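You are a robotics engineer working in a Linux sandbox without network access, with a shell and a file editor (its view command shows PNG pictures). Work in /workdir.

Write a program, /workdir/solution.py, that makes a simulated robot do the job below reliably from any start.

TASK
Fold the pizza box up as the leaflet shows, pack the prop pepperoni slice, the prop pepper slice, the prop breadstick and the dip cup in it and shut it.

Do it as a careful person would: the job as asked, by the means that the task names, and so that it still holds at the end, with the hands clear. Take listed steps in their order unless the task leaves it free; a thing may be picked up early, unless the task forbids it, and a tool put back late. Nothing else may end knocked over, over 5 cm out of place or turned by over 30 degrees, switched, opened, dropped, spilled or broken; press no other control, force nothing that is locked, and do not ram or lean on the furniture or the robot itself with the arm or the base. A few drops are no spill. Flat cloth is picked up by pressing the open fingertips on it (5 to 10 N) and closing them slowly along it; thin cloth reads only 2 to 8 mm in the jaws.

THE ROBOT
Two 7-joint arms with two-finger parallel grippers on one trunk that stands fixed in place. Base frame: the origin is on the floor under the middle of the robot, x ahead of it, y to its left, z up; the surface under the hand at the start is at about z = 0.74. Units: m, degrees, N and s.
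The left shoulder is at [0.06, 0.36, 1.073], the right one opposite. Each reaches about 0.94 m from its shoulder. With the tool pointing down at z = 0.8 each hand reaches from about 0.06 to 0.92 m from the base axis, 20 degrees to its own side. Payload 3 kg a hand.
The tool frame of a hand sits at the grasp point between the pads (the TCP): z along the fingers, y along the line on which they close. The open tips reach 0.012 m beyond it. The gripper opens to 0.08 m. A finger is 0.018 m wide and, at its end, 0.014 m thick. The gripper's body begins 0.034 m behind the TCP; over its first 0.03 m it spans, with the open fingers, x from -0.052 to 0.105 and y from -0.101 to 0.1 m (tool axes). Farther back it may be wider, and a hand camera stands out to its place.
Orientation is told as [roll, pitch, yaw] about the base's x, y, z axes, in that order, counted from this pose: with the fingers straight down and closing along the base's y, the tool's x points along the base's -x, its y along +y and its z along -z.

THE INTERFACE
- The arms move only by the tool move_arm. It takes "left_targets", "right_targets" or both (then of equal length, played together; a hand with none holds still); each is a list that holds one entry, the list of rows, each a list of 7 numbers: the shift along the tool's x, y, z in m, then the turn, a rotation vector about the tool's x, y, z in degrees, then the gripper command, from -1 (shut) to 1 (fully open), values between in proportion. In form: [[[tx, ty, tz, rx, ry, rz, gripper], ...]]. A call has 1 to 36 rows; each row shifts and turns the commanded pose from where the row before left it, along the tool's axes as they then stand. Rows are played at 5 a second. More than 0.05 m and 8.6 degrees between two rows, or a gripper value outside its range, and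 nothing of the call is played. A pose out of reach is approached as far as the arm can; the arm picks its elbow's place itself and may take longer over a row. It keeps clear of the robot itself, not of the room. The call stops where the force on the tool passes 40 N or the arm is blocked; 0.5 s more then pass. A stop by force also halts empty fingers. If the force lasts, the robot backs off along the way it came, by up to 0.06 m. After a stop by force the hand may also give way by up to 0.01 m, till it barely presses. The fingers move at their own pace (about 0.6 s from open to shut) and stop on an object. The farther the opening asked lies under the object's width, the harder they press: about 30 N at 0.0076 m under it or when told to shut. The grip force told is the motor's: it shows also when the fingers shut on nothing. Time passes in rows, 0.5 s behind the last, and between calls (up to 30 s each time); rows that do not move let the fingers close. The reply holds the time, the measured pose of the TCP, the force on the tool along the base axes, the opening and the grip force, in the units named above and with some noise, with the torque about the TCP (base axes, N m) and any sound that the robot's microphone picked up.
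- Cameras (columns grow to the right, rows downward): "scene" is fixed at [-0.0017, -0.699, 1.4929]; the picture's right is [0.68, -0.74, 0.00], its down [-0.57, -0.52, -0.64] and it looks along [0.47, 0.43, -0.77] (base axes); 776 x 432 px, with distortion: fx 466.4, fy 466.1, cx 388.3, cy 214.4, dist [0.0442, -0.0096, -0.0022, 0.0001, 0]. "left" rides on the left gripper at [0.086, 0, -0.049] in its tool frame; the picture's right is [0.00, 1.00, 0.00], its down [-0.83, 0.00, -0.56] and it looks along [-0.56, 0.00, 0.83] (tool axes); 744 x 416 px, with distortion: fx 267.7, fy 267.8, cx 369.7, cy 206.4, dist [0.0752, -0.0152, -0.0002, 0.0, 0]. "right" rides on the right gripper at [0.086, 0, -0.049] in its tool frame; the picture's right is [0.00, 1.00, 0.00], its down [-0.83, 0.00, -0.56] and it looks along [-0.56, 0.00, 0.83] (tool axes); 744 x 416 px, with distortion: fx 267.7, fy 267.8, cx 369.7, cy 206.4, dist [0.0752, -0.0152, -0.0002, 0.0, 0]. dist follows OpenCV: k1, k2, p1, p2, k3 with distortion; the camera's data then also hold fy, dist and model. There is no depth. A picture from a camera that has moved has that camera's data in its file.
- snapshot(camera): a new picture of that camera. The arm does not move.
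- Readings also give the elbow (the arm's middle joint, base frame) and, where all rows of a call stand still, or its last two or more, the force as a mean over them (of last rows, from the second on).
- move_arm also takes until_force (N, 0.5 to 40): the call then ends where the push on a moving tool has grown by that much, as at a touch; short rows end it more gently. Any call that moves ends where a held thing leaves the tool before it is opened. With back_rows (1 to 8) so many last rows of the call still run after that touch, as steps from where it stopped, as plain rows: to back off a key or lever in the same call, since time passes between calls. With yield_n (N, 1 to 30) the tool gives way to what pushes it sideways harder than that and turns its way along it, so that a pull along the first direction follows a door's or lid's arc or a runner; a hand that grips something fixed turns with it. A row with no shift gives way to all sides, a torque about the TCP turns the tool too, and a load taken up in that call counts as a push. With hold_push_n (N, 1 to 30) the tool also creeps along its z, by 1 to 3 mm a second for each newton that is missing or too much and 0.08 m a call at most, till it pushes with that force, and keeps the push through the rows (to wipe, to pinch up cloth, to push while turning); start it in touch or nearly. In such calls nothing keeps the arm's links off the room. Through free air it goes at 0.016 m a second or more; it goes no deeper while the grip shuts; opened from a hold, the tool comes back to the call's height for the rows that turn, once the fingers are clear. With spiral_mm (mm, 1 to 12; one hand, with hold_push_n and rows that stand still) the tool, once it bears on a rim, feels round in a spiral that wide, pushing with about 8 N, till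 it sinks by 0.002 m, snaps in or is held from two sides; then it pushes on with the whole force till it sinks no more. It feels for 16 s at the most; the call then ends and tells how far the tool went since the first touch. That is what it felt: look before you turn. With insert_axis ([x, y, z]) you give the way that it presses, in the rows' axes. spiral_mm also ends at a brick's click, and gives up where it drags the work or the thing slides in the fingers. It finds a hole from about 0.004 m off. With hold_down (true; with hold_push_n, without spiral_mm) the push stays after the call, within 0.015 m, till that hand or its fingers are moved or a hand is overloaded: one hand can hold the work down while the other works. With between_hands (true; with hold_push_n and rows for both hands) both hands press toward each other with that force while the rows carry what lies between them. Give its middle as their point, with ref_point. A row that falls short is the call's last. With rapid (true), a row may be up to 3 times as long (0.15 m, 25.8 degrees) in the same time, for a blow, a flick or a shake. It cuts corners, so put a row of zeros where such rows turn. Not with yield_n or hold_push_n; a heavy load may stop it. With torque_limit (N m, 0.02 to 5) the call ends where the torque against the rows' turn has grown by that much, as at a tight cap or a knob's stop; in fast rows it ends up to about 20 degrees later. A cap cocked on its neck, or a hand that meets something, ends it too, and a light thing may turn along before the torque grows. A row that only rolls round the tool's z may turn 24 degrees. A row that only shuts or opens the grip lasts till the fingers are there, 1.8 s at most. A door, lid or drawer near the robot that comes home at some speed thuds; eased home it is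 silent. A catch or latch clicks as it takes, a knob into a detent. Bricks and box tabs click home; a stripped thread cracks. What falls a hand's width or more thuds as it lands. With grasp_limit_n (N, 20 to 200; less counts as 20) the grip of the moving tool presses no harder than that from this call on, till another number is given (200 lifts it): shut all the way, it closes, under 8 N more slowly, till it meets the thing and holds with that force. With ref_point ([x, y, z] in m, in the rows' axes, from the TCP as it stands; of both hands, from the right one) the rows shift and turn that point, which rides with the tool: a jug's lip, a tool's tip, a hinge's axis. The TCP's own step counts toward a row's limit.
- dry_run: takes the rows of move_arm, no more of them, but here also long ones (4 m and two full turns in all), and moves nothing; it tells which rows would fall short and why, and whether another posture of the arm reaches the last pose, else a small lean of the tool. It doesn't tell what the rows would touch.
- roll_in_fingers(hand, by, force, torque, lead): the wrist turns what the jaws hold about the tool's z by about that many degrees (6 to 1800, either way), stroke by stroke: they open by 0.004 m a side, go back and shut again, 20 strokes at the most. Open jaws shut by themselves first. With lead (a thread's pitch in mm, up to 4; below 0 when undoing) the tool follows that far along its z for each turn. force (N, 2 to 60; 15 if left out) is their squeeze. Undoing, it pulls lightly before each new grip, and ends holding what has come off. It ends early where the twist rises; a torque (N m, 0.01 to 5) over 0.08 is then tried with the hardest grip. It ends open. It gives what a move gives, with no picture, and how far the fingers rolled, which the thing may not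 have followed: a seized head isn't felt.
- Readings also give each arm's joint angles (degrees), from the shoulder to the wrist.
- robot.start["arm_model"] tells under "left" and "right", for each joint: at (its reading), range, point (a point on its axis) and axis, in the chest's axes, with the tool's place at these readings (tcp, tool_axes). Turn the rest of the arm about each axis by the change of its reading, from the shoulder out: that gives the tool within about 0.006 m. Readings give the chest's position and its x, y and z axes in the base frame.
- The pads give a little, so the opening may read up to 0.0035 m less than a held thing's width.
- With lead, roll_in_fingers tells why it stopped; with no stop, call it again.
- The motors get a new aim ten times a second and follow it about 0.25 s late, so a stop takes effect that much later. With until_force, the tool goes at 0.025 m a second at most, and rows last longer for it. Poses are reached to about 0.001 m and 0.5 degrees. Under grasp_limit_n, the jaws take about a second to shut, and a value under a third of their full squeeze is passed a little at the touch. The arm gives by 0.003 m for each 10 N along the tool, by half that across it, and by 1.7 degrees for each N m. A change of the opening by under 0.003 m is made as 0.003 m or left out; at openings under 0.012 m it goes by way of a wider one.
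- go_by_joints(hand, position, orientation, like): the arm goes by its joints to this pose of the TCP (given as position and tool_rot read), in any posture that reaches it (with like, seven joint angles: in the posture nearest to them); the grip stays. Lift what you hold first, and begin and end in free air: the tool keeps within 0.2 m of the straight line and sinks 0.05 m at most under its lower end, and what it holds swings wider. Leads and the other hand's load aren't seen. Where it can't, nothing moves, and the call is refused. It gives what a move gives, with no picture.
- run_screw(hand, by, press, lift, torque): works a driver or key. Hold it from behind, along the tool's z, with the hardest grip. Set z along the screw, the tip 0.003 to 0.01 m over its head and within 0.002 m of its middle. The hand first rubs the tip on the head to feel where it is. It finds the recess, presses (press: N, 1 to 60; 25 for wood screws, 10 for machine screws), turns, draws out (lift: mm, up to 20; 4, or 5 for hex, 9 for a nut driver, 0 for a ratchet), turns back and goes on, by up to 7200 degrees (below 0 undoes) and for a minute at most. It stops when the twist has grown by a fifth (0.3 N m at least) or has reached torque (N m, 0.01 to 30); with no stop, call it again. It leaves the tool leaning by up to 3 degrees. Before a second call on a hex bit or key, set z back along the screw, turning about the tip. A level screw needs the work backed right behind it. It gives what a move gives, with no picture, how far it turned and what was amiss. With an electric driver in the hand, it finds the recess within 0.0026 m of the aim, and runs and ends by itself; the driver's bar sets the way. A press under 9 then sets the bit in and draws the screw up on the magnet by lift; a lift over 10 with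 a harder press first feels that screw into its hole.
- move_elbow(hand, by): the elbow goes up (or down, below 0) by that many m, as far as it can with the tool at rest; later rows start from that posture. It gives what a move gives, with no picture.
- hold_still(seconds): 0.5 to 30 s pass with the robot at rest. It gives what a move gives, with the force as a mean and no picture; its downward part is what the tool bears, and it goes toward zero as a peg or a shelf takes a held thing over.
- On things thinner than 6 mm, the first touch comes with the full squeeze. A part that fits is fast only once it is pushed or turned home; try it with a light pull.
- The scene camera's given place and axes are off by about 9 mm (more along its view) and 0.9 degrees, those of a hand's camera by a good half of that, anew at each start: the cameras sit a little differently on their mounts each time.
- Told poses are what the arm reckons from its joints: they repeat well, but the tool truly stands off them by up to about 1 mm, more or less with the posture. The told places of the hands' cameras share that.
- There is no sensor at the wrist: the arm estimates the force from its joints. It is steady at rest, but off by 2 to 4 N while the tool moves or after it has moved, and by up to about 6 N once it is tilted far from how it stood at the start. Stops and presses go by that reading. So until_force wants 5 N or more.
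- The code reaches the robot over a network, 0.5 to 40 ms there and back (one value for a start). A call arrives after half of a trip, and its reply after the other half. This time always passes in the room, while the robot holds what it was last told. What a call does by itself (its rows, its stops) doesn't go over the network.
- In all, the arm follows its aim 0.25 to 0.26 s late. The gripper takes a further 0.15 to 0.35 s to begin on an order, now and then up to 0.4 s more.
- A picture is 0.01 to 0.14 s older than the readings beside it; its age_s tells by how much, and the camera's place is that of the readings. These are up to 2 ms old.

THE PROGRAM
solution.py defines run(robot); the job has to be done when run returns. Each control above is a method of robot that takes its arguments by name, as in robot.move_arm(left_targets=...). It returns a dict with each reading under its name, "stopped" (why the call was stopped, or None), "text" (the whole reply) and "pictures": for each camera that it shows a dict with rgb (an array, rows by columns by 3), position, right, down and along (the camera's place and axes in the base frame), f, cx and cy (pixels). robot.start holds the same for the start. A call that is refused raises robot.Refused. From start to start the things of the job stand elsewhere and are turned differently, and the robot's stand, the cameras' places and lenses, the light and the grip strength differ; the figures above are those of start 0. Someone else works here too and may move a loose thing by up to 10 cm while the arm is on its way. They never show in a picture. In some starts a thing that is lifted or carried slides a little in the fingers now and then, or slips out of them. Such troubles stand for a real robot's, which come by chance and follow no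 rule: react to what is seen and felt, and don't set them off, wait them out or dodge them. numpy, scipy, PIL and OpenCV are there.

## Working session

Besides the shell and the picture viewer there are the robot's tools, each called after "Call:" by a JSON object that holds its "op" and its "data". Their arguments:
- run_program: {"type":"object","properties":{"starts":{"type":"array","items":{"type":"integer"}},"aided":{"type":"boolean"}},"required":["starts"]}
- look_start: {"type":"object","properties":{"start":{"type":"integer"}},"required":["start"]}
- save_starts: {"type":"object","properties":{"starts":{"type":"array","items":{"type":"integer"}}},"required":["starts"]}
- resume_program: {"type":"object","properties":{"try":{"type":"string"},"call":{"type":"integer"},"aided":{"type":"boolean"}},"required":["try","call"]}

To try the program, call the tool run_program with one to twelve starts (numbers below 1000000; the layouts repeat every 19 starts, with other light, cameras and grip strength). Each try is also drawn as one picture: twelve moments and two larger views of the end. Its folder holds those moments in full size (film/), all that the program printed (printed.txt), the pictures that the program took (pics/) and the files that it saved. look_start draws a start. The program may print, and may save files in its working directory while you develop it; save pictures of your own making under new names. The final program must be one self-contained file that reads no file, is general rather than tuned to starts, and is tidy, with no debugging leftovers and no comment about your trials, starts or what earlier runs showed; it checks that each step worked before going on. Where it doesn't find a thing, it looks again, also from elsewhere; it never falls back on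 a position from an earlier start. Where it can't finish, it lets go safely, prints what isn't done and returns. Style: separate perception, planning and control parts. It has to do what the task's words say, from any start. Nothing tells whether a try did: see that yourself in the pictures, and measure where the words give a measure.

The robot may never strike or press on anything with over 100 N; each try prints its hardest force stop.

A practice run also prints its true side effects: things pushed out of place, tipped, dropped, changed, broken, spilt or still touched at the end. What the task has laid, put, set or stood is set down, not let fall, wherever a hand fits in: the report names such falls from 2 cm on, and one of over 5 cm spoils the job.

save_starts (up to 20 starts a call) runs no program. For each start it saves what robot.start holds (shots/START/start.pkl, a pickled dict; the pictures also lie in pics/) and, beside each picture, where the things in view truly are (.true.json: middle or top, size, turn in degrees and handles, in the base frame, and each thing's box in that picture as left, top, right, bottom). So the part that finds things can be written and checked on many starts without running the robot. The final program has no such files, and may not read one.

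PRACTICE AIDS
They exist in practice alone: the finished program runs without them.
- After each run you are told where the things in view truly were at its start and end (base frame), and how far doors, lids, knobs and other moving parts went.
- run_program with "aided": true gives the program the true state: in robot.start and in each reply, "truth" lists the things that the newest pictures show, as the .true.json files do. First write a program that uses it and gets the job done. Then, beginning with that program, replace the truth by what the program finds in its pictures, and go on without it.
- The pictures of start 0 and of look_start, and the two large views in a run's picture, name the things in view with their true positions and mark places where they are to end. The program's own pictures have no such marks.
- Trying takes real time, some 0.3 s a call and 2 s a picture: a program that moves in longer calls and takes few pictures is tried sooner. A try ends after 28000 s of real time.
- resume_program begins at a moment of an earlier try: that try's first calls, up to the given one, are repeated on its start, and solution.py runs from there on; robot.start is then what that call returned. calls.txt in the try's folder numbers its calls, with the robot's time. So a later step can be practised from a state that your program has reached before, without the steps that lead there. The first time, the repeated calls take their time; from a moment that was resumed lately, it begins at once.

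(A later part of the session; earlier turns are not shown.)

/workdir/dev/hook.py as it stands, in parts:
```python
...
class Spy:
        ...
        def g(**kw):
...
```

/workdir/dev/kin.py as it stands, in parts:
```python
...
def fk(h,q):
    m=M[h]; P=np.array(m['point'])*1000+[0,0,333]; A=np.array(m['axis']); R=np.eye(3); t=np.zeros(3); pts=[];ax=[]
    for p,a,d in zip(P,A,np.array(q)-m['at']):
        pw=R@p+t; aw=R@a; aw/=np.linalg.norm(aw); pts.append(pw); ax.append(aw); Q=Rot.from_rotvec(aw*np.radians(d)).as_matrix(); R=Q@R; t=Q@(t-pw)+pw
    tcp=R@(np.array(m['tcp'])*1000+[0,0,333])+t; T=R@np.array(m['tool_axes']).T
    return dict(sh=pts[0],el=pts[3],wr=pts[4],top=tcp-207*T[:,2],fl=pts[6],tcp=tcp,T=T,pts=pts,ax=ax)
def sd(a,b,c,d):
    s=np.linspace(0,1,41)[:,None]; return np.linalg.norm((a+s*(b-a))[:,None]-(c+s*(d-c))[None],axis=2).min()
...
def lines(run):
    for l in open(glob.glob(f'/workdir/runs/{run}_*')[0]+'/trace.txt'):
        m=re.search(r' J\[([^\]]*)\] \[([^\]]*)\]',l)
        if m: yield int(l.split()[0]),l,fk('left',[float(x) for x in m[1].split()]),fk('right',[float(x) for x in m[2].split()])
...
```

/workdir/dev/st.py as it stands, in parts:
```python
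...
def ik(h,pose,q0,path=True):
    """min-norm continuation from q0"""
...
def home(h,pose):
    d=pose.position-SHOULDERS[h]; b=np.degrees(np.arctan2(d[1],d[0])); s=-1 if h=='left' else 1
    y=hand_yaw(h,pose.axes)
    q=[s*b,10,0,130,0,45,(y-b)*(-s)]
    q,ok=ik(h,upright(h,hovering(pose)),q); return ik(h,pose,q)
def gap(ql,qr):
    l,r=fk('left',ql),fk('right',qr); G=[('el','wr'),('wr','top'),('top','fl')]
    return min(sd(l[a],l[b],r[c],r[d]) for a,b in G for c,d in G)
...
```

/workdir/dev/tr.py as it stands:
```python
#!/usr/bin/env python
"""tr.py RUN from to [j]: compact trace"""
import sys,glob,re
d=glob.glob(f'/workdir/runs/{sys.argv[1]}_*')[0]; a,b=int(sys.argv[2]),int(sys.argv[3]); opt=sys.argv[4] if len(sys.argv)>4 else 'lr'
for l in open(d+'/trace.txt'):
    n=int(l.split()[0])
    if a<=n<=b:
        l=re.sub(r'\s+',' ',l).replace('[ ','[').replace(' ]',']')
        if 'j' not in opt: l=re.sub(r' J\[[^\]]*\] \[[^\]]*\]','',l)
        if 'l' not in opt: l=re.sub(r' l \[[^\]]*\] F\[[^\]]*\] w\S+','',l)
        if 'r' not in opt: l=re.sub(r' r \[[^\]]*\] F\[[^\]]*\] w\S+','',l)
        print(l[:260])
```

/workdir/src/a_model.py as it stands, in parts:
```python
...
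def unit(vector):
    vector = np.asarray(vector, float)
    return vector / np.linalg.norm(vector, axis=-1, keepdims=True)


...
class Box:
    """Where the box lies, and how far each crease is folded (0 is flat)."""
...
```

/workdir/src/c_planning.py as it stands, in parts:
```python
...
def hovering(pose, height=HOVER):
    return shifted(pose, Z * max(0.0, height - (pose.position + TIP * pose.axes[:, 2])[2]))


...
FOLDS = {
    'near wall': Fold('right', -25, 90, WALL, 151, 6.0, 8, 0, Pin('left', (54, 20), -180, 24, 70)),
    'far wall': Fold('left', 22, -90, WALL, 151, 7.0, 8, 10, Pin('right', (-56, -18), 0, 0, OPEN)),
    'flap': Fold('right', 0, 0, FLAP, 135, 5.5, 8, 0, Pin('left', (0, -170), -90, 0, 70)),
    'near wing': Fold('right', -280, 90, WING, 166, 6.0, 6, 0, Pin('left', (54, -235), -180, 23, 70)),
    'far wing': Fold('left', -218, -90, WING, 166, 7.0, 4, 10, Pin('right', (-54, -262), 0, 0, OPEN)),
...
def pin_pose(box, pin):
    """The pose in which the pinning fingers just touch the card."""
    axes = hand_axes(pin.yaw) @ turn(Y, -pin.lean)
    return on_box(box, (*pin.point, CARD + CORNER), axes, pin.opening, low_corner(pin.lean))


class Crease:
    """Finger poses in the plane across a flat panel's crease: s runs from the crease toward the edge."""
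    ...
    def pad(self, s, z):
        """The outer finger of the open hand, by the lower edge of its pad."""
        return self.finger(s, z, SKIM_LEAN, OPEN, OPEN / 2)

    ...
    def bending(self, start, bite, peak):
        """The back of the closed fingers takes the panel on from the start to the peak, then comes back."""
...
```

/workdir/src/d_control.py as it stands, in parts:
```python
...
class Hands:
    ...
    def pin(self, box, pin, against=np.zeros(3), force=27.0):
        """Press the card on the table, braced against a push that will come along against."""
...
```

Call:
{"op": "resume_program", "data": {"try": "076_start3", "call": 419, "aided": true}}

```text
start 3: the program ran to its end; ended at 700 s after 204 calls; force stops 1, the hardest at 40 N; side effects: none; picture: runs/077_start3/film.png
truly, at the start (base frame, m): pizza box middle [0.643, -0.117, 0.741], turned 150.0 degrees; prop pepperoni slice middle [0.478, 0.217, 0.751], turned 111.0 degrees; pizza box inside top [0.643, -0.119, 0.743], turned 150.0 degrees; prop pepper slice middle [0.646, 0.308, 0.751], turned 128.0 degrees; prop breadstick middle [0.779, 0.35, 0.751], turned -109.0 degrees; dip cup middle [0.541, 0.36, 0.753], turned -30.0 degrees; pizza box right back ear middle [0.481, -0.164, 0.741], turned to 0.0 degrees (shut 90.0, open 0.0); pizza box right side middle [0.542, -0.058, 0.741], turned to 0.0 degrees (shut 90.0, open 0.0); pizza box back wall middle [0.582, -0.223, 0.741], turned to -0.0 degrees (shut 90.0, open 0.0); pizza box right lid wing middle [0.429, -0.273, 0.741], turned to 0.0 degrees (shut 90.0, open 0.0); pizza box lid middle [0.523, -0.324, 0.741], turned to 0.0 degrees (shut 90.0, open 0.0); pizza box right front ear middle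 [0.604, 0.048, 0.741], turned to -0.0 degrees (shut 90.0, open 0.0); pizza box left back ear middle [0.683, -0.281, 0.741], turned to 0.0 degrees (shut 90.0, open 0.0); pizza box left side middle [0.745, -0.176, 0.741], turned to 0.0 degrees (shut 90.0, open 0.0); pizza box front wall middle [0.705, -0.011, 0.741], turned to -0.0 degrees (shut 90.0, open 0.0); pizza box left lid wing middle [0.614, -0.381, 0.741], turned to 0.0 degrees (shut 90.0, open 0.0)
truly, at the end (base frame, m): pizza box middle [0.49, 0.093, 0.742], turned -179.0 degrees; prop pepperoni slice middle [0.41, 0.273, 0.751], turned -174.0 degrees; pizza box inside top [0.49, 0.091, 0.743], turned -179.0 degrees; prop pepper slice middle [0.646, 0.308, 0.751], turned 128.0 degrees; prop breadstick middle [0.779, 0.35, 0.751], turned -109.0 degrees; dip cup middle [0.541, 0.36, 0.753], turned -30.0 degrees; pizza box right lid wing middle [0.41, -0.151, 0.762], turned to 95.3 degrees (shut 90.0, open 0.0); pizza box lid flap middle [0.497, -0.242, 0.762], turned to 79.0 degrees (shut 90.0, open 0.0); pizza box lid middle [0.495, -0.146, 0.741], turned to 0.0 degrees (shut 90.0, open 0.0); pizza box left lid wing middle [0.602, -0.147, 0.742], turned to 0.4 degrees (shut 90.0, open 0.0); pizza box left back ear middle [0.555, 0.0, 0.768], turned to 88.0 degrees (shut 90.0, open 0.0); pizza box right back ear middle [0.428, -0.003, 0.767], turned to 87.3 degrees (shut 90.0, open 0.0); pizza box back wall middle [0.492, -0.029, 0.742], turned to -0.0 degrees (shut 90.0, open 0.0); pizza box left side middle [0.582, 0.095, 0.767], turned to 88.9 degrees (shut 90.0, open 0.0); pizza box right side middle [0.398, 0.091, 0.767], turned to 89.5 degrees (shut 90.0, open 0.0); pizza box left front ear middle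 [0.55, 0.188, 0.768], turned to 89.6 degrees (shut 90.0, open 0.0)
truly, parts that move: pizza box right back ear turns from 90 (shut) to 0 (open) degrees: 0 at the start, -0.5 to 148 on the way, 87.3 at the end; pizza box right side turns from 90 (shut) to 0 (open) degrees: 0 at the start, 0 to 91.8 on the way, 89.5 at the end; pizza box back wall turns from 90 (shut) to 0 (open) degrees: -0 at the start, -0.7 to 10.9 on the way, -0 at the end; pizza box right lid wing turns from 90 (shut) to 0 (open) degrees: 0 at the start, 0 to 159.7 on the way, 95.3 at the end; pizza box lid turns from 90 (shut) to 0 (open) degrees: 0 at the start, -0.1 to 0.1 on the way, 0 at the end; pizza box right front ear turns from 90 (shut) to 0 (open) degrees: -0 at the start, -0.5 to 148.2 on the way, 89.6 at the end; pizza box left back ear turns from 90 (shut) to 0 (open) degrees: 0 at the start, -10.9 to 149.5 on the way, 88 at the end; pizza box left side turns from 90 (shut) to 0 (open) degrees: 0 at the start, 0 to 139.9 on the way, 88.9 at the end
#429 t482  q0.94 [ 499.1 -116.5   -2.3] err[ 0.7 -0.9 -0.1] Top=90/84 In=90/95 NS=89/90
#448 t499  q0.92 [494.4  93.4  -0.2] err[ 0.6 -0.5 -0.1] 
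#498 t554  q0.95 [494.2  93.2  -0.2] err[ 0.5 -0.7 -0.1] Fl=79/79 NBE=86/87
#548 t616  q0.93 [492.7  93.    0.4] err[ 0.8 -0.7 -0.1] Top=90/84
#598 t678  q0.95 [490.3  92.8   1.3] err[ 0.4 -0.5  0.1] Top=90/84 NW=95/95
fold the far wing: stopped in row 12 (right hand): the force on the tool passed its limit at 40 N (the readings are from after the stop); the commanded pose is now the measured one
    610 fold:1303 t=692 l [ 591.6 -128.5   89. ] F[-0.5 -0.5  0.9] w79.8 r [ 444.1 -169.9   15.1] F[0.7 3.4 5.5] w79.8 J[ 25 48 19 88 -8 42 -44] [ 27 24 0 148 0 8 25] the left forearm leant on something, up to 33 N | stopped in row 12 (right hand): the force on the tool passed its limit at 40 N (the readings are from after the stop)
STOPPED fold the flap and the wings : a pose was out of reach
    618 go:1159 t=697 l [ 593.4 -120.1  142. ] F[ 0.  -0.6  1. ] w79.8 r [ 442.4 -168.9   87.1] F[ 2.3  3.8 -1.4] w79.8 J[ 23 42 21 90 -7 46 -45] [ 27 10 0 151 0 19 25] right hand out of reach, approached as far as the arm can: row 1 (row 1: the arm would meet the other arm; short by 0.027 m and 0.0 degrees)
clicks 2 real 284s
```

```bash
cd /workdir && python dev/tr.py 077 499 620 | grep -v -E " (go|lift):" | cut -c1-190; grep -E "^(599|601|604|606|608|610|612|614|616) " runs/077_start3/trace.txt | sed 's/.*J\[/J[/' | cut -c1-260; cat dev/kin.py; sed -n 1,60p dev/st.py
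```

```text
499 line_up:1172 t=560 l [548.3 234.2 161.2] F[-1. -0.3 0.9] w69.9 r [394.6 -306.8 163.2] F[0.3 1.5 0.5] w80.0 
501 hover:1186 t=562 l [548.2 234.3 161.4] F[-0.8 0. 1.2] w69.9 r [395.2 -186.4 142.] F[2.1 0.6 -1.5] w80.0 
504 fold:1300 t=563 l [548.3 234.2 161.3] F[0.5 -0.1 2.3] w69.9 r [395.4 -187.9 33.5] F[1.8 1.4 -2.] w80.0 
506 hover:1186 t=566 l [545.9 -141. 140.9] F[0.8 0.1 -0.5] w69.9 r [395.5 -187.7 33.6] F[1.7 1.8 -1.7] w80.0 
509 pin:1262 t=567 l [546. -140.9 25.8] F[-0.3 0.6 0.3] w69.9 r [395.4 -187.6 33.6] F[1.6 1.9 -2.1] w80.0 
511 pin:1265 t=569 l [546. -142.2 17.1] F[-2. 0.8 21.6] w69.9 r [395. -187.5 33.8] F[1.6 1.9 -1.9] w80.0 
513 pin:1267 t=571 l [546. -142.2 17.1] F[1.8 -0.5 23.6] w69.9 r [395. -187.5 33.8] F[1.6 1.9 -2.1] w80.0 
515 pry:1274 t=571 l [546. -142.2 17.1] F[1.6 -0.5 23.9] w69.9 r [394.6 -187.8 21.8] F[1.3 0.8 -2.3] w80.0 
517 pry:1276 t=573 l [546. -142.2 17.1] F[1.8 -0.3 23.4] w69.9 r [397.9 -185.4 13.9] F[1.5 1.5 1.2] w80.0 
519 pry:1281 t=575 l [546.1 -142.3 17.1] F[4.5 -2.5 22.1] w69.9 r [403.3 -186.5 13.9] F[-8.1 1.5 1.8] w80.0 
521 pry:1284 t=577 l [547.5 -141.8 17.3] F[7. -1.8 21.5] w69.8 r [415. -186.6 33.] F[3.5 1.7 -2.5] w80.0 
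523 pry:1285 t=581 l [547.4 -141.8 17.3] F[6.9 -2.1 21.3] w69.8 r [415. -186.5 33.2] F[3.5 1.8 -2.3] w80.0 
525 pry:1286 t=582 l [547.2 -141.8 17.3] F[7.1 -1.7 21.] w69.8 r [337.3 -186.1 41.9] F[3.7 1. -3.2] w80.0 
527 pry:1287 t=584 l [547.2 -141.7 17.3] F[6.4 -1.8 21.5] w69.8 r [337. -185.9 42.2] F[3.7 1.4 -3.1] w0.0 
529 fold:1308 t=591 l [547. -141.7 17.3] F[6.3 -2.5 20.7] w69.8 r [418.7 -186.4 18.5] F[1.5 0.7 -0.7] w0.0 NW=2 
531 fold:1309 t=601 l [546.9 -141.9 17.1] F[5.8 -1.6 21.7] w69.8 r [417.8 -186.1 18.4] F[1.9 0.7 -0.7] w0.0 pizza box[492 93 2 -179] 
533 fold:1310 t=603 l [546.8 -141.9 17.1] F[5.9 -1.6 21.7] w69.8 r [366. -186.4 41.1] F[1.5 1. -1.3] w0.0 
545 untwist:1113 t=616 l [414.4 233.8 238.1] F[0.4 0.3 1.6] w79.8 r [413.1 -166.5 240.1] F[1.4 2.7 -1.] w79.8 
549 line_up:1172 t=622 l [544.6 233.3 160.5] F[-0.6 0.3 2.1] w69.9 r [397.1 -307.4 162.] F[2.7 3. -2.2] w79.8 
551 hover:1186 t=624 l [544.4 233.9 160.5] F[0.5 -0.2 1.8] w69.9 r [396.4 -187. 142.2] F[2.7 2.3 -0.9] w79.8 
554 fold:1300 t=625 l [544.7 233.7 160.4] F[-0.2 0.2 1.2] w69.9 r [397.9 -187.1 33.1] F[0.5 1.5 -1.3] w79.8 
556 hover:1186 t=628 l [547.2 -141.7 140.] F[0.2 -0.1 0.4] w69.9 r [397.5 -187.1 33.2] F[1.6 3.3 -1.6] w79.8 
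559 pin:1262 t=629 l [548.5 -141.2 26.2] F[-0.4 -1.1 1.6] w69.9 r [397.2 -186.9 33.3] F[1.9 2.8 -1.3] w79.8 
561 pin:1265 t=631 l [546.1 -142.1 17.] F[-3.5 2.3 23.5] w70.1 r [396.9 -186.9 33.5] F[1.8 2.7 -1.3] w79.8 
563 pin:1267 t=632 l [546. -142.1 17.] F[5. -1.1 21.4] w70.1 r [397.1 -187. 33.4] F[1.8 2.8 -1.4] w79.8 
565 pry:1274 t=633 l [546. -142.1 17.] F[4.6 -0.5 22.1] w70.1 r [396.7 -187.3 22.1] F[1.8 1.8 -0.9] w79.8 
567 pry:1276 t=634 l [545.9 -142.1 17.] F[5.1 -1.4 21.1] w70.1 r [399.4 -186.8 14.2] F[2.2 -0.5 3.4] w79.8 
569 pry:1281 t=636 l [545.9 -142.1 17.] F[5.2 -0.9 21.3] w70.1 r [404.8 -187.6 13.7] F[-5.7 3.3 1.1] w80.0 
571 pry:1284 t=639 l [547.8 -141.7 17.] F[9.3 -2.4 19.4] w69.9 r [411.6 -189.5 30.4] F[-12. -1.6 -2.5] w80.0 NW=25 
573 pry:1285 t=642 l [547.8 -141.6 17.] F[8.9 -2.2 19.9] w69.9 r [411.7 -189.3 30.7] F[-10.6 -3.3 -2.8] w80.0 
575 pry:1286 t=643 l [547.3 -141.5 17.] F[7.6 -1.2 20.4] w69.9 r [337.9 -188.6 41.9] F[1.6 1.2 -1.1] w79.8 NW=9 
577 pry:1287 t=646 l [547.3 -141.5 17.] F[7. -1.2 21.] w69.9 r [338.8 -188.7 42.3] F[1.3 2.2 -0.4] w0.0 
579 fold:1308 t=653 l [547.6 -141.6 17.2] F[5.5 -1.1 22.] w69.9 r [421.4 -186.6 21.4] F[4.8 1. 4.7] w0.0 NW=159 
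581 fold:1309 t=663 l [547.4 -141.6 17.2] F[6.2 -0.9 21.1] w69.9 r [421.2 -186.6 20.9] F[4.7 1.6 4.] w0.0 pizza box[490 93 2 -179] 
583 fold:1310 t=665 l [547.3 -141.6 17.2] F[6. -0.4 21.5] w69.9 r [366.7 -188.1 40.7] F[1.5 1.9 -0.1] w0.0 NW=95 
595 untwist:1113 t=678 l [408.9 231. 238.8] F[0.6 -0.6 0.9] w79.8 r [414.9 -167.5 240.2] F[2.9 4.4 -0.5] w79.8 
599 line_up:1172 t=681 l [582.3 234.7 160.8] F[-0.6 0.7 1.4] w79.8 r [444.7 -290.3 161.7] F[1.3 0. -0.6] w79.8 
601 hover:1186 t=683 l [582.2 234.3 161.1] F[0.2 -0.6 0.5] w79.8 r [441.9 -169.8 141.3] F[1.7 1.3 -1.5] w79.8 
604 pin:1262 t=684 l [581.8 234. 161.4] F[-0.5 0.7 0.8] w79.8 r [441.5 -170.9 23.8] F[0.7 2.6 -2.] w79.8 
606 pin:1265 t=686 l [581.8 234.2 161.3] F[-0.8 0.1 1.4] w79.8 r [442.9 -169.5 14.9] F[1.1 2.1 20.5] w79.8 
608 pin:1267 t=688 l [581.6 234.3 161.5] F[-0.8 0.1 1.4] w79.8 r [442.9 -169.5 14.7] F[-5.9 -0.5 32.5] w79.8 
610 fold:1303 t=692 l [591.6 -128.5 89.] F[-0.5 -0.5 0.9] w79.8 r [444.1 -169.9 15.1] F[0.7 3.4 5.5] w79.8 the left forearm leant on something, up to 33 N | stopped in row 12 (right hand): t
612 draw_out:1217 t=693 l [593.4 -119.9 142.1] F[-0.1 -0.4 0.8] w79.8 r [443.6 -169.3 14.9] F[1.6 0.3 3.] w80.0 the left forearm leant on something, up to 5 N 
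614 draw_out:1217 t=695 l [593.3 -120.1 142.] F[-0.1 -0.6 1.] w79.8 r [442.3 -168.9 87.3] F[2.3 3.7 -1.4] w79.8 right hand out of reach, approached as far as the arm can: row 6 (row 6: the a
616 back_off:1198 t=696 l [593.4 -120.1 142.] F[0. -0.6 0.9] w79.8 r [442.4 -168.9 87.1] F[2.4 3.8 -1.4] w79.8 
620 draw_out:1217 t=698 l [595.5 -111.2 191.2] F[0.3 -0.9 0.8] w79.8 r [442.4 -168.8 87.1] F[2.3 3.7 -1.7] w79.8 
J[ 42 14 -28 130 11 38 -82] [ 20 -8 -10 158 -3 31 11] 
J[ 42 14 -28 130 11 38 -82] [ 27 0 -1 152 0 28 25] 
J[ 42 14 -28 130 11 38 -82] [ 26 22 0 149 0 10 24] 
J[ 42 14 -28 130 11 38 -82] [ 27 24 0 148 0 8 25] 
J[ 42 14 -28 130 11 38 -82] [ 27 24 0 148 0 8 25] 
J[ 25 48 19 88 -8 42 -44] [ 27 24 0 148 0 8 25] the left forearm leant on something, up to 33 N | stopped in row 12 (right hand): the force on the tool passed its limit at 40 N (the readings are from after the stop); the commanded pose is now the m
J[ 23 42 21 90 -7 46 -45] [ 27 24 0 148 0 8 25] the left forearm leant on something, up to 5 N
J[ 23 42 21 90 -7 46 -45] [ 27 10 0 151 0 19 25] right hand out of reach, approached as far as the arm can: row 6 (row 6: the arm would meet the other arm; short by 0.016 m and 0.0 degrees)
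J[ 23 42 21 90 -7 46 -45] [ 27 10 0 151 0 19 25] 
import pickle,numpy as np,re,glob
from scipy.spatial.transform import Rotation as Rot
S=pickle.load(open('/workdir/shots/3/start.pkl','rb')); M=S['arm_model']
def fk(h,q):
    m=M[h]; P=np.array(m['point'])*1000+[0,0,333]; A=np.array(m['axis']); R=np.eye(3); t=np.zeros(3); pts=[];ax=[]
    for p,a,d in zip(P,A,np.array(q)-m['at']):
        pw=R@p+t; aw=R@a; aw/=np.linalg.norm(aw); pts.append(pw); ax.append(aw); Q=Rot.from_rotvec(aw*np.radians(d)).as_matrix(); R=Q@R; t=Q@(t-pw)+pw
    tcp=R@(np.array(m['tcp'])*1000+[0,0,333])+t; T=R@np.array(m['tool_axes']).T
    return dict(sh=pts[0],el=pts[3],wr=pts[4],top=tcp-207*T[:,2],fl=pts[6],tcp=tcp,T=T,pts=pts,ax=ax)
def sd(a,b,c,d):
    s=np.linspace(0,1,41)[:,None]; return np.linalg.norm((a+s*(b-a))[:,None]-(c+s*(d-c))[None],axis=2).min()
SEG=[('el','wr'),('wr','top'),('wr','fl'),('wr','tcp'),('top','fl'),('fl','tcp')]
def table(l,r): return np.array([[sd(l[a],l[b],r[c],r[d]) for c,d in SEG] for a,b in SEG])
def lines(run):
    for l in open(glob.glob(f'/workdir/runs/{run}_*')[0]+'/trace.txt'):
        m=re.search(r' J\[([^\]]*)\] \[([^\]]*)\]',l)
        if m: yield int(l.split()[0]),l,fk('left',[float(x) for x in m[1].split()]),fk('right',[float(x) for x in m[2].split()])
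if __name__=='__main__':
    np.set_printoptions(precision=0,suppress=True,linewidth=200)
    for run in ('067','070'):
        for n,t,l,r in lines(run):
            if 'other arm' in t or (run=='067' and n in (134,136,137)):
                print(run,n,'BLOCK' if 'other arm' in t else 'ok'); print(' L',*[f'{k}{l[k]}' for k in ('el','wr','top','tcp')]); print(' R',*[f'{k}{r[k]}' for k in ('el','wr','top','tcp')]); print(table(l,r)[[0,1,4]][:,[0,1,4]].tolist().__repr__() if 0 else table(l,r)[[0,1,4]][:,[0,1,4]].ravel())
import sys; sys.path.insert(0,'/workdir/dev')
from kin import *
exec(''.join(open(f).read() for f in sorted(glob.glob('/workdir/src/[abc]*.py'))))
np.set_printoptions(precision=0,suppress=True,linewidth=200)
def ik(h,pose,q0,path=True):
    """min-norm continuation from q0"""
    q=np.array(q0,float); rng=np.array(M[h]['range'])
    for it in range(400):
        f=fk(h,q); e=np.r_[(pose.position-f['tcp'])/1000,Rotation.from_matrix(pose.axes@f['T'].T).as_rotvec()]
        if np.abs(e).max()<2e-4: return q,True
        e*=min(1,0.02/max(np.linalg.norm(e[:3]),1e-9),0.08/max(np.linalg.norm(e[3:]),1e-9))
        J=np.array([np.r_[np.cross(a,f['tcp']-p)/1000,a] for p,a in zip(f['pts'],f['ax'])]).T
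        q=np.clip(q+np.degrees(J.T@np.linalg.solve(J@J.T+1e-4*np.eye(6),e)),rng[:,0],rng[:,1])
    return q,False
def home(h,pose):
    d=pose.position-SHOULDERS[h]; b=np.degrees(np.arctan2(d[1],d[0])); s=-1 if h=='left' else 1
    y=hand_yaw(h,pose.axes)
    q=[s*b,10,0,130,0,45,(y-b)*(-s)]
    q,ok=ik(h,upright(h,hovering(pose)),q); return ik(h,pose,q)
def gap(ql,qr):
    l,r=fk('left',ql),fk('right',qr); G=[('el','wr'),('wr','top'),('top','fl')]
    return min(sd(l[a],l[b],r[c],r[d]) for a,b in G for c,d in G)
def stance(b,name,pp):
    f=FOLDS[name]; c=Crease(b,name); e=f.height; over,away=c.bending(f.peak)
    qp,ok=home(f.pin.hand,pp); q=None; o=[]
    for p in (c.pad(e+8,20),c.pad(e-6,0),c.pad(e*.6,35,50),over[0],over[14],over[-1],away[-1]):
        q,k=home(f.hand,p) if q is None else ik(f.hand,p,q)
        o.append(f"{gap(*((qp,q) if f.hand=='right' else (q,qp))):.0f}"+('' if k else 'r'))
        if len(o)==4: q3=q
    return ' '.join(o)+f" pin{'' if ok else ' UNREACH'}{qp} back{q3}"
def pinp(b,pt,yaw,lu,lv): 
    return on_box(b,(*pt,4),hand_axes(yaw,np.hypot(lu,lv),np.array([lu,lv+1e-6,0])),0)
if __name__=='__main__':
  for name,poses,pt,place,leans in (('near wall',((420,-62,0),(500,-110,0),(540,-110,0)),(52,20),-30,((22,0),(16,0))),('near wing',((525,80,0),(510,80,0),(525,110,0)),(52,-235),-290,((16,0),(20,0)))):
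    for pose in poses:
        b=Box(*pose); FOLDS[name]=FOLDS[name]._replace(aside=0,place=place)
        for lu,lv in leans: print(name,pose,lu,lv,stance(b,name,pinp(b,pt,-180,lu,lv)))
  for name,poses,pt,place in (('far wall',((420,-62,0),(500,-110,0),(540,-110,0)),(-56,-20),22),('far wing',((525,80,0),(436,80,0)),(-54,-262),-216)):
    for pose in poses:
      for aside in (0,10):
        b=Box(*pose); FOLDS[name]=FOLDS[name]._replace(aside=aside,place=place)
        print(name,pose,aside,stance(b,name,pinp(b,pt,0,0,0)))
```

View /workdir/runs/077_start3/film.png

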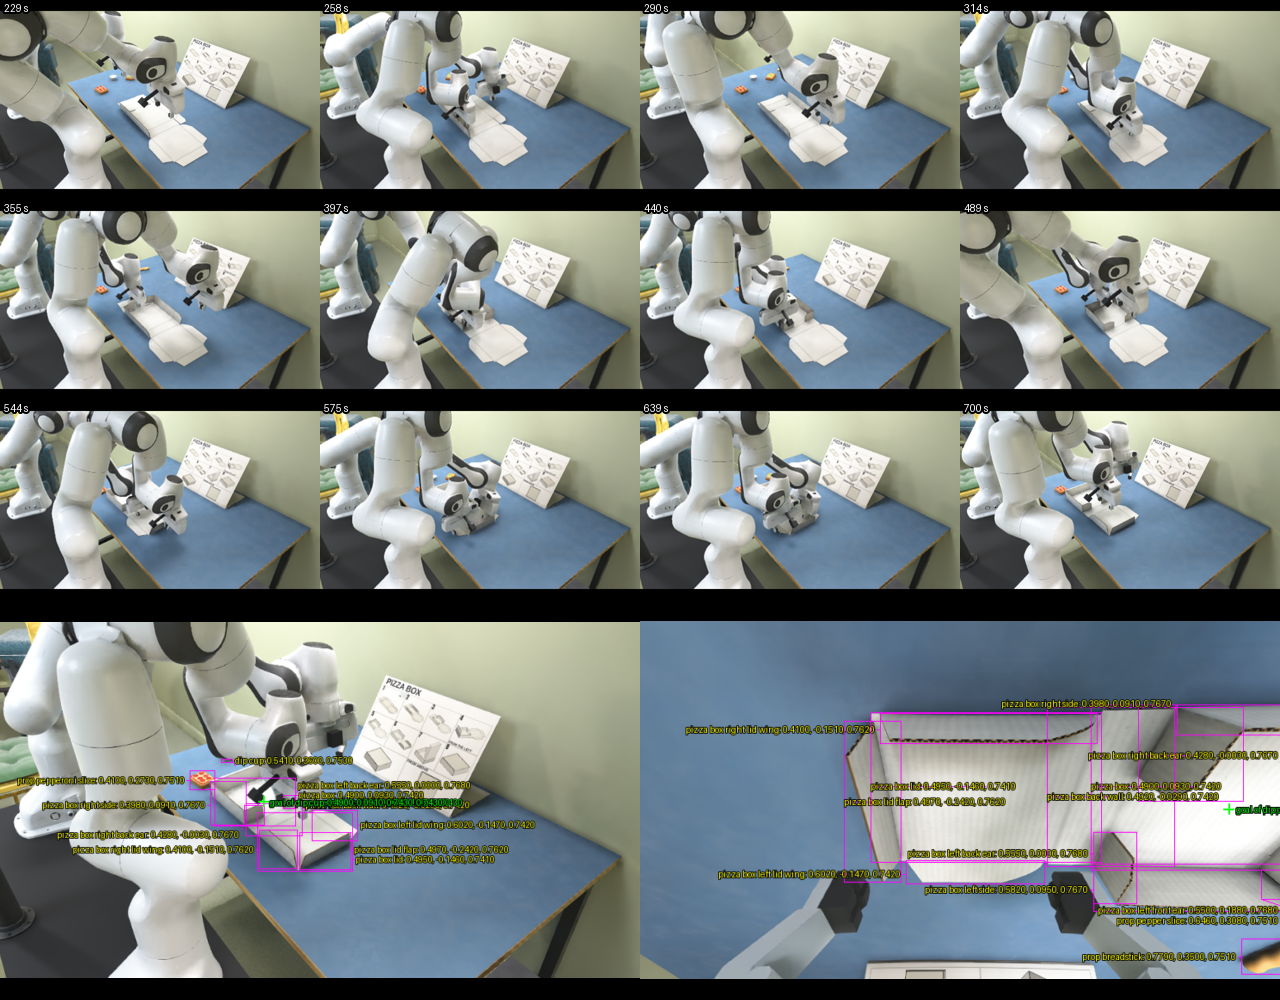

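```bash
cd /workdir && cat > /tmp/t.py <<'E'
import sys; sys.path.insert(0,'/workdir/dev')
from st import *
G=[('el','wr'),('wr','top'),('top','fl'),('fl','tcp')]
def tb(l,r): return np.array([[sd(l[a],l[b],r[c],r[d]) for c,d in G] for a,b in G]).ravel()
for run,ns in (('077',(610,612,614,521,579,581)),('076',range(186,222))):
    for n,t,l,r in lines(run):
        if n in ns and (run=='077' or 'pry' in t or 'fold' in t): print(run,n,t.split()[1],tb(l,r))
l=[x for x in lines('077') if x[0]==610][0]
for s in l[2:]: print(*[f'{k}{s[k]}' for k in ('el','wr','top','fl','tcp')])
def st2(b,name):
    f=FOLDS[name]; c=Crease(b,name); e=f.height; over,away=c.bending(8,f.bite-1.5,f.peak)
    qp,ok=home(f.pin.hand,pin_pose(b,f.pin)); q=None; o=[]
    for p in (hovering(c.pad(e+8,20)),c.pad(e+8,20),c.pad(e-6,0),c.pad(e*.7,25),over[0],over[-6],over[-1],away[-1]):
        q,k=home(f.hand,p) if q is None else ik(f.hand,p,q)
        o.append(f"{gap(*((qp,q) if f.hand=='right' else (q,qp))):.0f}"+('' if k else 'r'))
    return ' '.join(o)+f" pin{'' if ok else ' UNREACH'}{qp} last{q}"
print('wall',st2(Box(498,-116,-2),'far wall'))
F0=FOLDS['far wing']
for pose in ((490,93,1),(495,130,0),(470,95,0),(525,131,0)):
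  for aside,lean,pv in ((10,0,-262),(10,10,-262),(20,10,-262),(10,16,-262)):
    FOLDS['far wing']=F0._replace(aside=aside,pin=F0.pin._replace(lean=lean,point=(-54,pv)))
    print(pose,aside,lean,pv,st2(Box(*pose),'far wing'))
E
python /tmp/t.py
```

```text
077 521 pry:1284 [250. 172. 172. 206. 266. 180. 180. 206. 304. 223. 188. 186. 305. 229. 182. 149.]
077 579 fold:1308 [284. 204. 204. 225. 304. 217. 214. 225. 327. 255. 203. 193. 326. 256. 192. 141.]
077 581 fold:1309 [284. 204. 204. 225. 304. 217. 214. 225. 327. 255. 203. 193. 326. 256. 192. 141.]
077 610 fold:1303 [258. 180. 180. 240. 258. 179. 179. 240. 260. 172. 170. 184. 260. 173. 163. 161.]
077 612 draw_out:1217 [278. 209. 209. 284. 278. 208. 208. 283. 259. 172. 172. 213. 255. 168. 161. 164.]
077 614 draw_out:1217 [257. 178. 178. 229. 257. 176. 176. 229. 262. 175. 170. 178. 264. 179. 164. 161.]
076 201 fold:1303 [253. 166. 166. 200. 253. 165. 165. 200. 262. 181. 171. 172. 269. 196. 169. 162.]
076 203 pry:1274 [258. 170. 170. 197. 258. 170. 170. 197. 267. 186. 175. 175. 277. 204. 174. 166.]
076 205 pry:1276 [262. 175. 174. 197. 262. 174. 174. 197. 271. 188. 177. 177. 283. 210. 177. 168.]
076 207 pry:1281 [259. 171. 171. 196. 257. 169. 169. 195. 262. 179. 171. 171. 273. 201. 170. 164.]
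076 209 pry:1284 [263. 176. 176. 212. 259. 171. 171. 211. 256. 173. 166. 168. 262. 185. 163. 158.]
076 211 pry:1285 [263. 176. 176. 212. 259. 171. 171. 211. 256. 173. 166. 168. 262. 185. 163. 158.]
076 213 pry:1286 [297. 210. 210. 243. 299. 212. 212. 243. 320. 241. 234. 235. 324. 250. 232. 227.]
076 215 pry:1287 [308. 220. 220. 252. 310. 223. 223. 252. 330. 250. 244. 245. 335. 259. 242. 237.]
076 217 fold:1308 [266. 178. 178. 214. 266. 178. 178. 214. 262. 184. 163. 163. 262. 188. 151. 133.]
076 219 fold:1309 [266. 178. 178. 214. 266. 178. 178. 214. 262. 184. 163. 163. 262. 188. 151. 133.]
076 221 fold:1310 [293. 206. 206. 244. 294. 206. 206. 244. 304. 226. 215. 217. 304. 229. 206. 198.]
el[309. 214. 486.] wr[539. -30. 283.] top[604. -90. 290.] fl[ 599. -107.  185.] tcp[ 595. -123.   86.]
el[ 242. -267.  588.] wr[ 362. -206.  219.] top[ 440. -166.  219.] fl[ 440. -166.  112.] tcp[ 440. -166.   12.]
wall 180 151 142 139 188 165 157 184 pin[ 31.  25.  -0. 145.  -0.  10.  33.] last[ 32.  56.   7.  74.   9.  51. -62.]
(490, 93, 1) 10 0 -262 167 154 146 144 190 161 164 175 pin[ 27.  23.  -0. 148.  -0.   8.  26.] last[ 35.  56.   6.  78.   8.  44. -56.]
(490, 93, 1) 10 10 -262 197 174 163 161 213 183 178 199 pin[ 40.  25. -14. 152. -15.  -6.  41.] last[ 35.  56.   6.  78.   8.  44. -56.]
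(490, 93, 1) 20 10 -262 203 184 173 168 223 192 184 207 pin[ 40.  25. -14. 152. -15.  -6.  41.] last[ 29.  54.  12.  84.  16.  34. -65.]
(490, 93, 1) 10 16 -262 217 189 176 172 230 199 188 216 pin[ 55.  29. -29. 153. -23. -15.  53.] last[ 35.  56.   6.  78.   8.  44. -56.]
(495, 130, 0) 10 0 -262 167 148 140 138 184 155 158 170 pin[ 31.  25.  -0. 145.  -0.  10.  31.] last[ 32.  52.   6.  85.   9.  41. -60.]
(495, 130, 0) 10 10 -262 197 168 157 156 207 177 178 193 pin[ 44.  26. -14. 148. -15.  -3.  47.] last[ 32.  52.   6.  85.   9.  41. -60.]
(495, 130, 0) 20 10 -262 203 177 166 166 217 185 184 201 pin[ 44.  26. -14. 148. -15.  -3.  47.] last[ 26.  51.  12.  90.  18.  33. -70.]
(495, 130, 0) 10 16 -262 217 183 170 171 223 193 188 209 pin[ 59.  30. -28. 150. -25. -11.  60.] last[ 32.  52.   6.  85.   9.  41. -60.]
(470, 95, 0) 10 0 -262 167 153 145 143 190 160 163 175 pin[ 28.  22.  -0. 152.  -0.   6.  28.] last[ 36.  52.   6.  84.   9.  41. -57.]
(470, 95, 0) 10 10 -262 197 174 163 161 214 182 178 198 pin[ 45.  25. -18. 155. -20.  -8.  49.] last[ 36.  52.   6.  84.   9.  41. -57.]
(470, 95, 0) 20 10 -262 203 182 172 168 222 190 184 206 pin[ 45.  25. -18. 155. -20.  -8.  49.] last[ 30.  51.  12.  90.  17.  32. -67.]
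(470, 95, 0) 10 16 -262 217 189 175 172 230 198 188 215 pin[ 64.  31. -37. 155. -33. -17.  66.] last[ 36.  52.   6.  84.   9.  41. -57.]
(525, 131, 0) 10 0 -262 167 146 139 137 182 154 158 169 pin[ 29.  27.  -0. 140.  -0.  13.  29.] last[ 31.  56.   6.  76.   8.  45. -61.]
(525, 131, 0) 10 10 -262 197 167 156 155 204 176 178 191 pin[ 40.  28. -11. 144. -12.  -0.  43.] last[ 31.  56.   6.  76.   8.  45. -61.]
(525, 131, 0) 20 10 -262 203 177 166 166 216 186 184 202 pin[ 40.  28. -11. 144. -12.  -0.  43.] last[ 26.  55.  11.  82.  16.  37. -70.]
(525, 131, 0) 10 16 -262 217 182 169 170 219 192 188 207 pin[ 52.  31. -23. 146. -19.  -8.  53.] last[ 31.  56.   6.  76.   8.  45. -61.]
```

```bash
cd /workdir && cat >> dev/kin.py <<'E'
E
cat > dev/gap.py <<'E'
import sys; sys.path.insert(0,'/workdir/dev')
from st import *
def caps(f,side):
    fw=unit(f['wr']-f['el']); a=f['ax'][5]; r=np.cross(unit(f['top']-f['wr']),f['T'][:,2]); a=a*np.sign(a@r)*side; z=f['T'][:,2]; y=f['T'][:,1]
    fa=f['ax'][4]*np.sign(f['ax'][4]@fw)
    return {'bulge':(f['wr']+10*a,f['wr']+78*a,52),'beam':(f['wr']+98*a,f['wr']-150*fa+70*a,32),'fore':(f['wr']-200*fa,f['wr']-384*fa,58),'l6':(f['wr'],f['top'],50),
      'l7':(f['top']-42*z,f['fl']-20*z,46),'hand':(f['tcp']-66*z-75*y,f['tcp']-66*z+75*y,32),'cam':(f['tcp']-60*z,f['tcp']-60*z+85*f['T'][:,0],25)}
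def gap2(l,r,sl=-1,sr=-1):
    A,B=caps(l,sl),caps(r,sr)
    return min((sd(a[0],a[1],b[0],b[1])-a[2]-b[2],k,j) for k,a in A.items() for j,b in B.items())
def st2(b,name):
    f=FOLDS[name]; c=Crease(b,name); e=f.height; over,away=c.bending(8,f.bite-1.5,f.peak)
    qp,ok=home(f.pin.hand,pin_pose(b,f.pin)); q=None; o=[]
    for p in (hovering(c.pad(e+8,20)),hovering(c.pad(e+8,20),80),c.pad(e+8,20),c.pad(e-6,0),c.pad(e*.7,25),over[-6],over[-1]):
        q,k=home(f.hand,p) if q is None else ik(f.hand,p,q)
        ql,qr=(qp,q) if f.hand=='right' else (q,qp); g=gap2(fk('left',ql),fk('right',qr),*SIDES)
        o.append(f"{g[0]:.0f}{g[1][:2]}-{g[2][:2]}"+('' if k else '!r'))
    return ' '.join(o)+f" pin{'' if ok else ' UNREACH'}{qp} last{q}"
SIDES=(-1,-1)
E
cat > /tmp/t.py <<'E'
import sys; sys.path.insert(0,'/workdir/dev')
from gap import *
for run,ns in (('077',(610,612,614,521,579)),('076',(201,203,207,209,217)),('075',(156,158,164))):
    for n,t,l,r in lines(run):
        if n in ns: print(run,n,t.split()[1],*[(s,f'{g[0]:.0f} {g[1]} {g[2]}') for s in ((1,1),(1,-1),(-1,1),(-1,-1)) for g in [gap2(l,r,*s)]])
print(M['right']['range'])
E
python /tmp/t.py
```

```text
077 521 pry:1284 ((1, 1), '30 hand hand') ((1, -1), '30 hand hand') ((-1, 1), '12 beam l7') ((-1, -1), '12 beam l7')
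077 579 fold:1308 ((1, 1), '42 hand hand') ((1, -1), '42 hand hand') ((-1, 1), '42 hand hand') ((-1, -1), '42 hand hand')
077 610 fold:1303 ((1, 1), '19 hand l7') ((1, -1), '19 hand l7') ((-1, 1), '0 bulge l7') ((-1, -1), '0 bulge l7')
077 612 draw_out:1217 ((1, 1), '18 hand l6') ((1, -1), '18 hand l6') ((-1, 1), '18 hand l6') ((-1, -1), '18 hand l6')
077 614 draw_out:1217 ((1, 1), '21 hand l7') ((1, -1), '21 hand l7') ((-1, 1), '-0 bulge l7') ((-1, -1), '-0 bulge l7')
076 201 fold:1303 ((1, 1), '26 hand l7') ((1, -1), '26 hand l7') ((-1, 1), '-11 bulge l6') ((-1, -1), '-11 bulge l6')
076 203 pry:1274 ((1, 1), '29 hand hand') ((1, -1), '29 hand hand') ((-1, 1), '-9 bulge l6') ((-1, -1), '-9 bulge l6')
076 207 pry:1281 ((1, 1), '24 hand hand') ((1, -1), '24 hand hand') ((-1, 1), '-6 bulge l6') ((-1, -1), '-6 bulge l6')
076 209 pry:1284 ((1, 1), '20 hand l7') ((1, -1), '20 hand l7') ((-1, 1), '3 bulge l6') ((-1, -1), '3 bulge l6')
076 217 fold:1308 ((1, 1), '11 hand l7') ((1, -1), '11 hand l7') ((-1, 1), '5 bulge l7') ((-1, -1), '5 bulge l7')
075 156 pry:1281 ((1, 1), '45 hand hand') ((1, -1), '45 hand hand') ((-1, 1), '34 beam l7') ((-1, -1), '34 beam l7')
075 158 pry:1284 ((1, 1), '40 hand hand') ((1, -1), '40 hand hand') ((-1, 1), '18 beam l7') ((-1, -1), '18 beam l7')
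075 164 fold:1307 ((1, 1), '46 hand hand') ((1, -1), '46 hand hand') ((-1, 1), '46 hand hand') ((-1, -1), '14 bulge bulge')
[[-164.0, 164.0], [-99.0, 99.0], [-164.0, 164.0], [6.0, 174.0], [-164.0, 164.0], [-33.0, 179.0], [-209.0, 119.0]]
```

```bash
cd /workdir && sed -i "s/'l6':(f\['wr'\],f\['top'\],50)/'l6':(f['wr'],f['top'],44)/" dev/gap.py && cat > /tmp/t.py <<'E'
import sys; sys.path.insert(0,'/workdir/dev')
from gap import *
for name,poses,pt in (('far wall',((500,-110,0),(420,-14,0),(535,-110,0)),(-54,-18)),('far wing',((490,93,1),(445,95,0),(525,131,0)),(-52,-262))):
  F0=FOLDS[name]
  for pose in poses:
    for aside,lean in ((10,0),(10,8),(20,0),(20,8)):
        FOLDS[name]=F0._replace(aside=aside,pin=F0.pin._replace(lean=lean,point=pt if lean else F0.pin.point))
        print(name,pose,aside,lean,st2(Box(*pose),name))
for name,poses in (('near wall',((500,-110,0),(420,-14,0),(535,-110,0))),('near wing',((490,93,1),(525,131,0)))):
  for pose in poses: print(name,pose,st2(Box(*pose),name))
E
python /tmp/t.py
```

```text
far wall (500, -110, 0) 10 0 22bu-l7 -10bu-l7 -20bu-l7 -30bu-l7 -35bu-l7 -5bu-l7 -10bu-l7 pin[ 31.  25.  -0. 144.  -0.  11.  31.] last[ 30.  52.  10.  87.  13.  49. -61.]
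far wall (500, -110, 0) 10 8 40bu-l7 13bu-l7 1bu-l7 -13bu-l7 -17bu-l7 21bu-l7 14bu-l7 pin[ 40.  26.  -9. 147. -11.   1.  43.] last[ 30.  52.  10.  87.  13.  49. -61.]
far wall (500, -110, 0) 20 0 34bu-l7 6bu-l7 -3bu-l7 -13bu-l7 -18bu-l7 12bu-l7 7bu-l7 pin[ 31.  25.  -0. 144.  -0.  11.  31.] last[ 24.  50.  15.  92.  20.  41. -69.]
far wall (500, -110, 0) 20 8 51bu-l7 27bu-l7 16bu-l7 3bu-l7 -1bu-l7 35bu-l7 19ha-ha pin[ 40.  26.  -9. 147. -11.   1.  43.] last[ 24.  50.  15.  92.  20.  41. -69.]
far wall (420, -14, 0) 10 0 20bu-l7 -13bu-l7 -25bu-l7 -37bu-l7 -44bu-l7 -7bu-l7 -13bu-l7 pin[ 47.  25.  -0. 145.  -0.  10.  47.] last[ 26.  35.  11. 118.  18.  36. -70.]
far wall (420, -14, 0) 10 8 39bu-l7 11bu-l7 -1bu-l7 -17bu-l7 -22bu-l7 20bu-l7 14bu-l7 pin[ 58.  26. -12. 146. -16.   3.  64.] last[ 26.  35.  11. 118.  18.  36. -70.]
far wall (420, -14, 0) 20 0 34ha-l7 5bu-l7 -5bu-l7 -17bu-l7 -25bu-l7 12bu-l7 7bu-l7 pin[ 47.  25.  -0. 145.  -0.  10.  47.] last[ 19.  35.  16. 121.  32.  30. -83.]
far wall (420, -14, 0) 20 8 52ha-l7 29bu-l7 19bu-l7 5bu-l7 -1bu-l7 39bu-l7 19ha-ha pin[ 58.  26. -12. 146. -16.   3.  64.] last[ 19.  35.  16. 121.  32.  30. -83.]
far wall (535, -110, 0) 10 0 22bu-l7 -10bu-l7 -21bu-l7 -31bu-l7 -36bu-l7 -5bu-l7 -10bu-l7 pin[ 29.  28.  -0. 139.  -0.  14.  29.] last[ 29.  57.   9.  77.  11.  54. -61.]
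far wall (535, -110, 0) 10 8 40bu-l7 12bu-l7 1bu-l7 -13bu-l7 -17bu-l7 21bu-l7 14bu-l7 pin[ 36.  28.  -7. 141.  -9.   4.  38.] last[ 29.  57.   9.  77.  11.  54. -61.]
far wall (535, -110, 0) 20 0 34bu-l7 6bu-l7 -3bu-l7 -13bu-l7 -17bu-l7 12bu-l7 8bu-l7 pin[ 29.  28.  -0. 139.  -0.  14.  29.] last[ 24.  55.  14.  84.  19.  46. -69.]
far wall (535, -110, 0) 20 8 51bu-l7 27bu-l7 17bu-l7 3bu-l7 -0bu-l7 36bu-l7 19ha-ha pin[ 36.  28.  -7. 141.  -9.   4.  38.] last[ 24.  55.  14.  84.  19.  46. -69.]
far wing (490, 93, 1) 10 0 17ha-l7 -11bu-l7 -22bu-l7 -28bu-l7 -30bu-l7 -15bu-l7 -6bu-l7 pin[ 27.  23.  -0. 148.  -0.   8.  26.] last[ 33.  56.  10.  81.  12.  50. -57.]
far wing (490, 93, 1) 10 8 35ha-l7 7bu-l7 -5bu-l7 -16bu-l7 -17bu-l7 5bu-l7 15bu-l7 pin[ 35.  25. -10. 151. -11.  -3.  37.] last[ 33.  56.  10.  81.  12.  50. -57.]
far wing (490, 93, 1) 20 0 24ha-l7 5bu-l7 -4bu-l7 -11bu-l7 -13bu-l7 2bu-l7 11ha-ha pin[ 27.  23.  -0. 148.  -0.   8.  26.] last[ 27.  54.  15.  88.  20.  40. -65.]
far wing (490, 93, 1) 20 8 40ha-l7 21bu-l7 11bu-l7 -0bu-l7 -1bu-l7 20bu-l7 14ha-ha pin[ 35.  25. -10. 151. -11.  -3.  37.] last[ 27.  54.  15.  88.  20.  40. -65.]
far wing (445, 95, 0) 10 0 17ha-l7 -11bu-l7 -21bu-l7 -27bu-l7 -28bu-l7 -14bu-l7 -7bu-l7 pin[ 30.  21.  -0. 156.  -0.   4.  30.] last[ 34.  50.  10.  92.  14.  44. -58.]
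far wing (445, 95, 0) 10 8 35ha-l7 7bu-l7 -4bu-l7 -15bu-l7 -16bu-l7 6bu-l7 14bu-l7 pin[ 44.  23. -16. 157. -20.  -7.  49.] last[ 34.  50.  10.  92.  14.  44. -58.]
far wing (445, 95, 0) 20 0 24ha-l7 4bu-l7 -6bu-l7 -13bu-l7 -14bu-l7 1bu-l7 10bu-l7 pin[ 30.  21.  -0. 156.  -0.   4.  30.] last[ 28.  49.  17.  98.  22.  35. -67.]
far wing (445, 95, 0) 20 8 40ha-l7 20bu-l7 10bu-l7 -1bu-l7 -2bu-l7 20bu-l7 14ha-ha pin[ 44.  23. -16. 157. -20.  -7.  49.] last[ 28.  49.  17.  98.  22.  35. -67.]
far wing (525, 131, 0) 10 0 17ha-l7 -17bu-l7 -28bu-l7 -36bu-l7 -39bu-l7 -20bu-l7 -10bu-l7 pin[ 29.  27.  -0. 140.  -0.  13.  29.] last[ 30.  56.   9.  79.  12.  52. -62.]
far wing (525, 131, 0) 10 8 32bu-l7 3bu-l7 -9bu-l7 -22bu-l7 -24bu-l7 1bu-l7 12bu-l7 pin[ 36.  28.  -8. 143.  -9.   3.  39.] last[ 30.  56.   9.  79.  12.  52. -62.]
far wing (525, 131, 0) 20 0 24ha-l7 0bu-l7 -10bu-l7 -18bu-l7 -20bu-l7 -2bu-l7 8bu-l7 pin[ 29.  27.  -0. 140.  -0.  13.  29.] last[ 24.  55.  14.  86.  19.  44. -69.]
far wing (525, 131, 0) 20 8 40ha-l7 18bu-l7 7bu-l7 -5bu-l7 -6bu-l7 18bu-l7 14ha-ha pin[ 36.  28.  -8. 143.  -9.   3.  39.] last[ 24.  55.  14.  86.  19.  44. -69.]
near wall (500, -110, 0) 1bu-ha 34bu-ha 47be-l7 39be-l7 26be-l7 64be-l7 41ha-ha pin[  34.   57.    6.   75.   10.   67. -147.] last[ 61.  26. -28. 154. -18. -10. -36.]
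near wall (420, -14, 0) -0bu-ha 32bu-ha 54be-l7 40ha-ha 31be-l7 64bu-ha 41ha-ha pin[  31.   39.    6.  111.   13.   51. -154.] last[ 82.  26. -33. 152. -27.  -3. -10.]
near wall (535, -110, 0) 1bu-ha 34bu-ha 42be-l7 34be-l7 22be-l7 58be-l7 41ha-ha pin[  33.   64.    6.   63.    9.   73. -147.] last[ 53.  27. -23. 149. -15.  -7. -42.]
near wing (490, 93, 1) -9bu-ha 27bu-ha 37be-l7 26ha-ha 19bu-l7 56be-l7 37ha-ha pin[  38.   63.    7.   65.   10.   70. -142.] last[ 52.  27. -24. 159. -11. -17. -49.]
near wing (525, 131, 0) -12bu-ha 25bu-ha 30be-l7 21be-l7 12be-l7 47be-l7 37ha-ha pin[  34.   63.    6.   65.    9.   71. -146.] last[ 53.  28. -23. 151. -12. -10. -44.]
```

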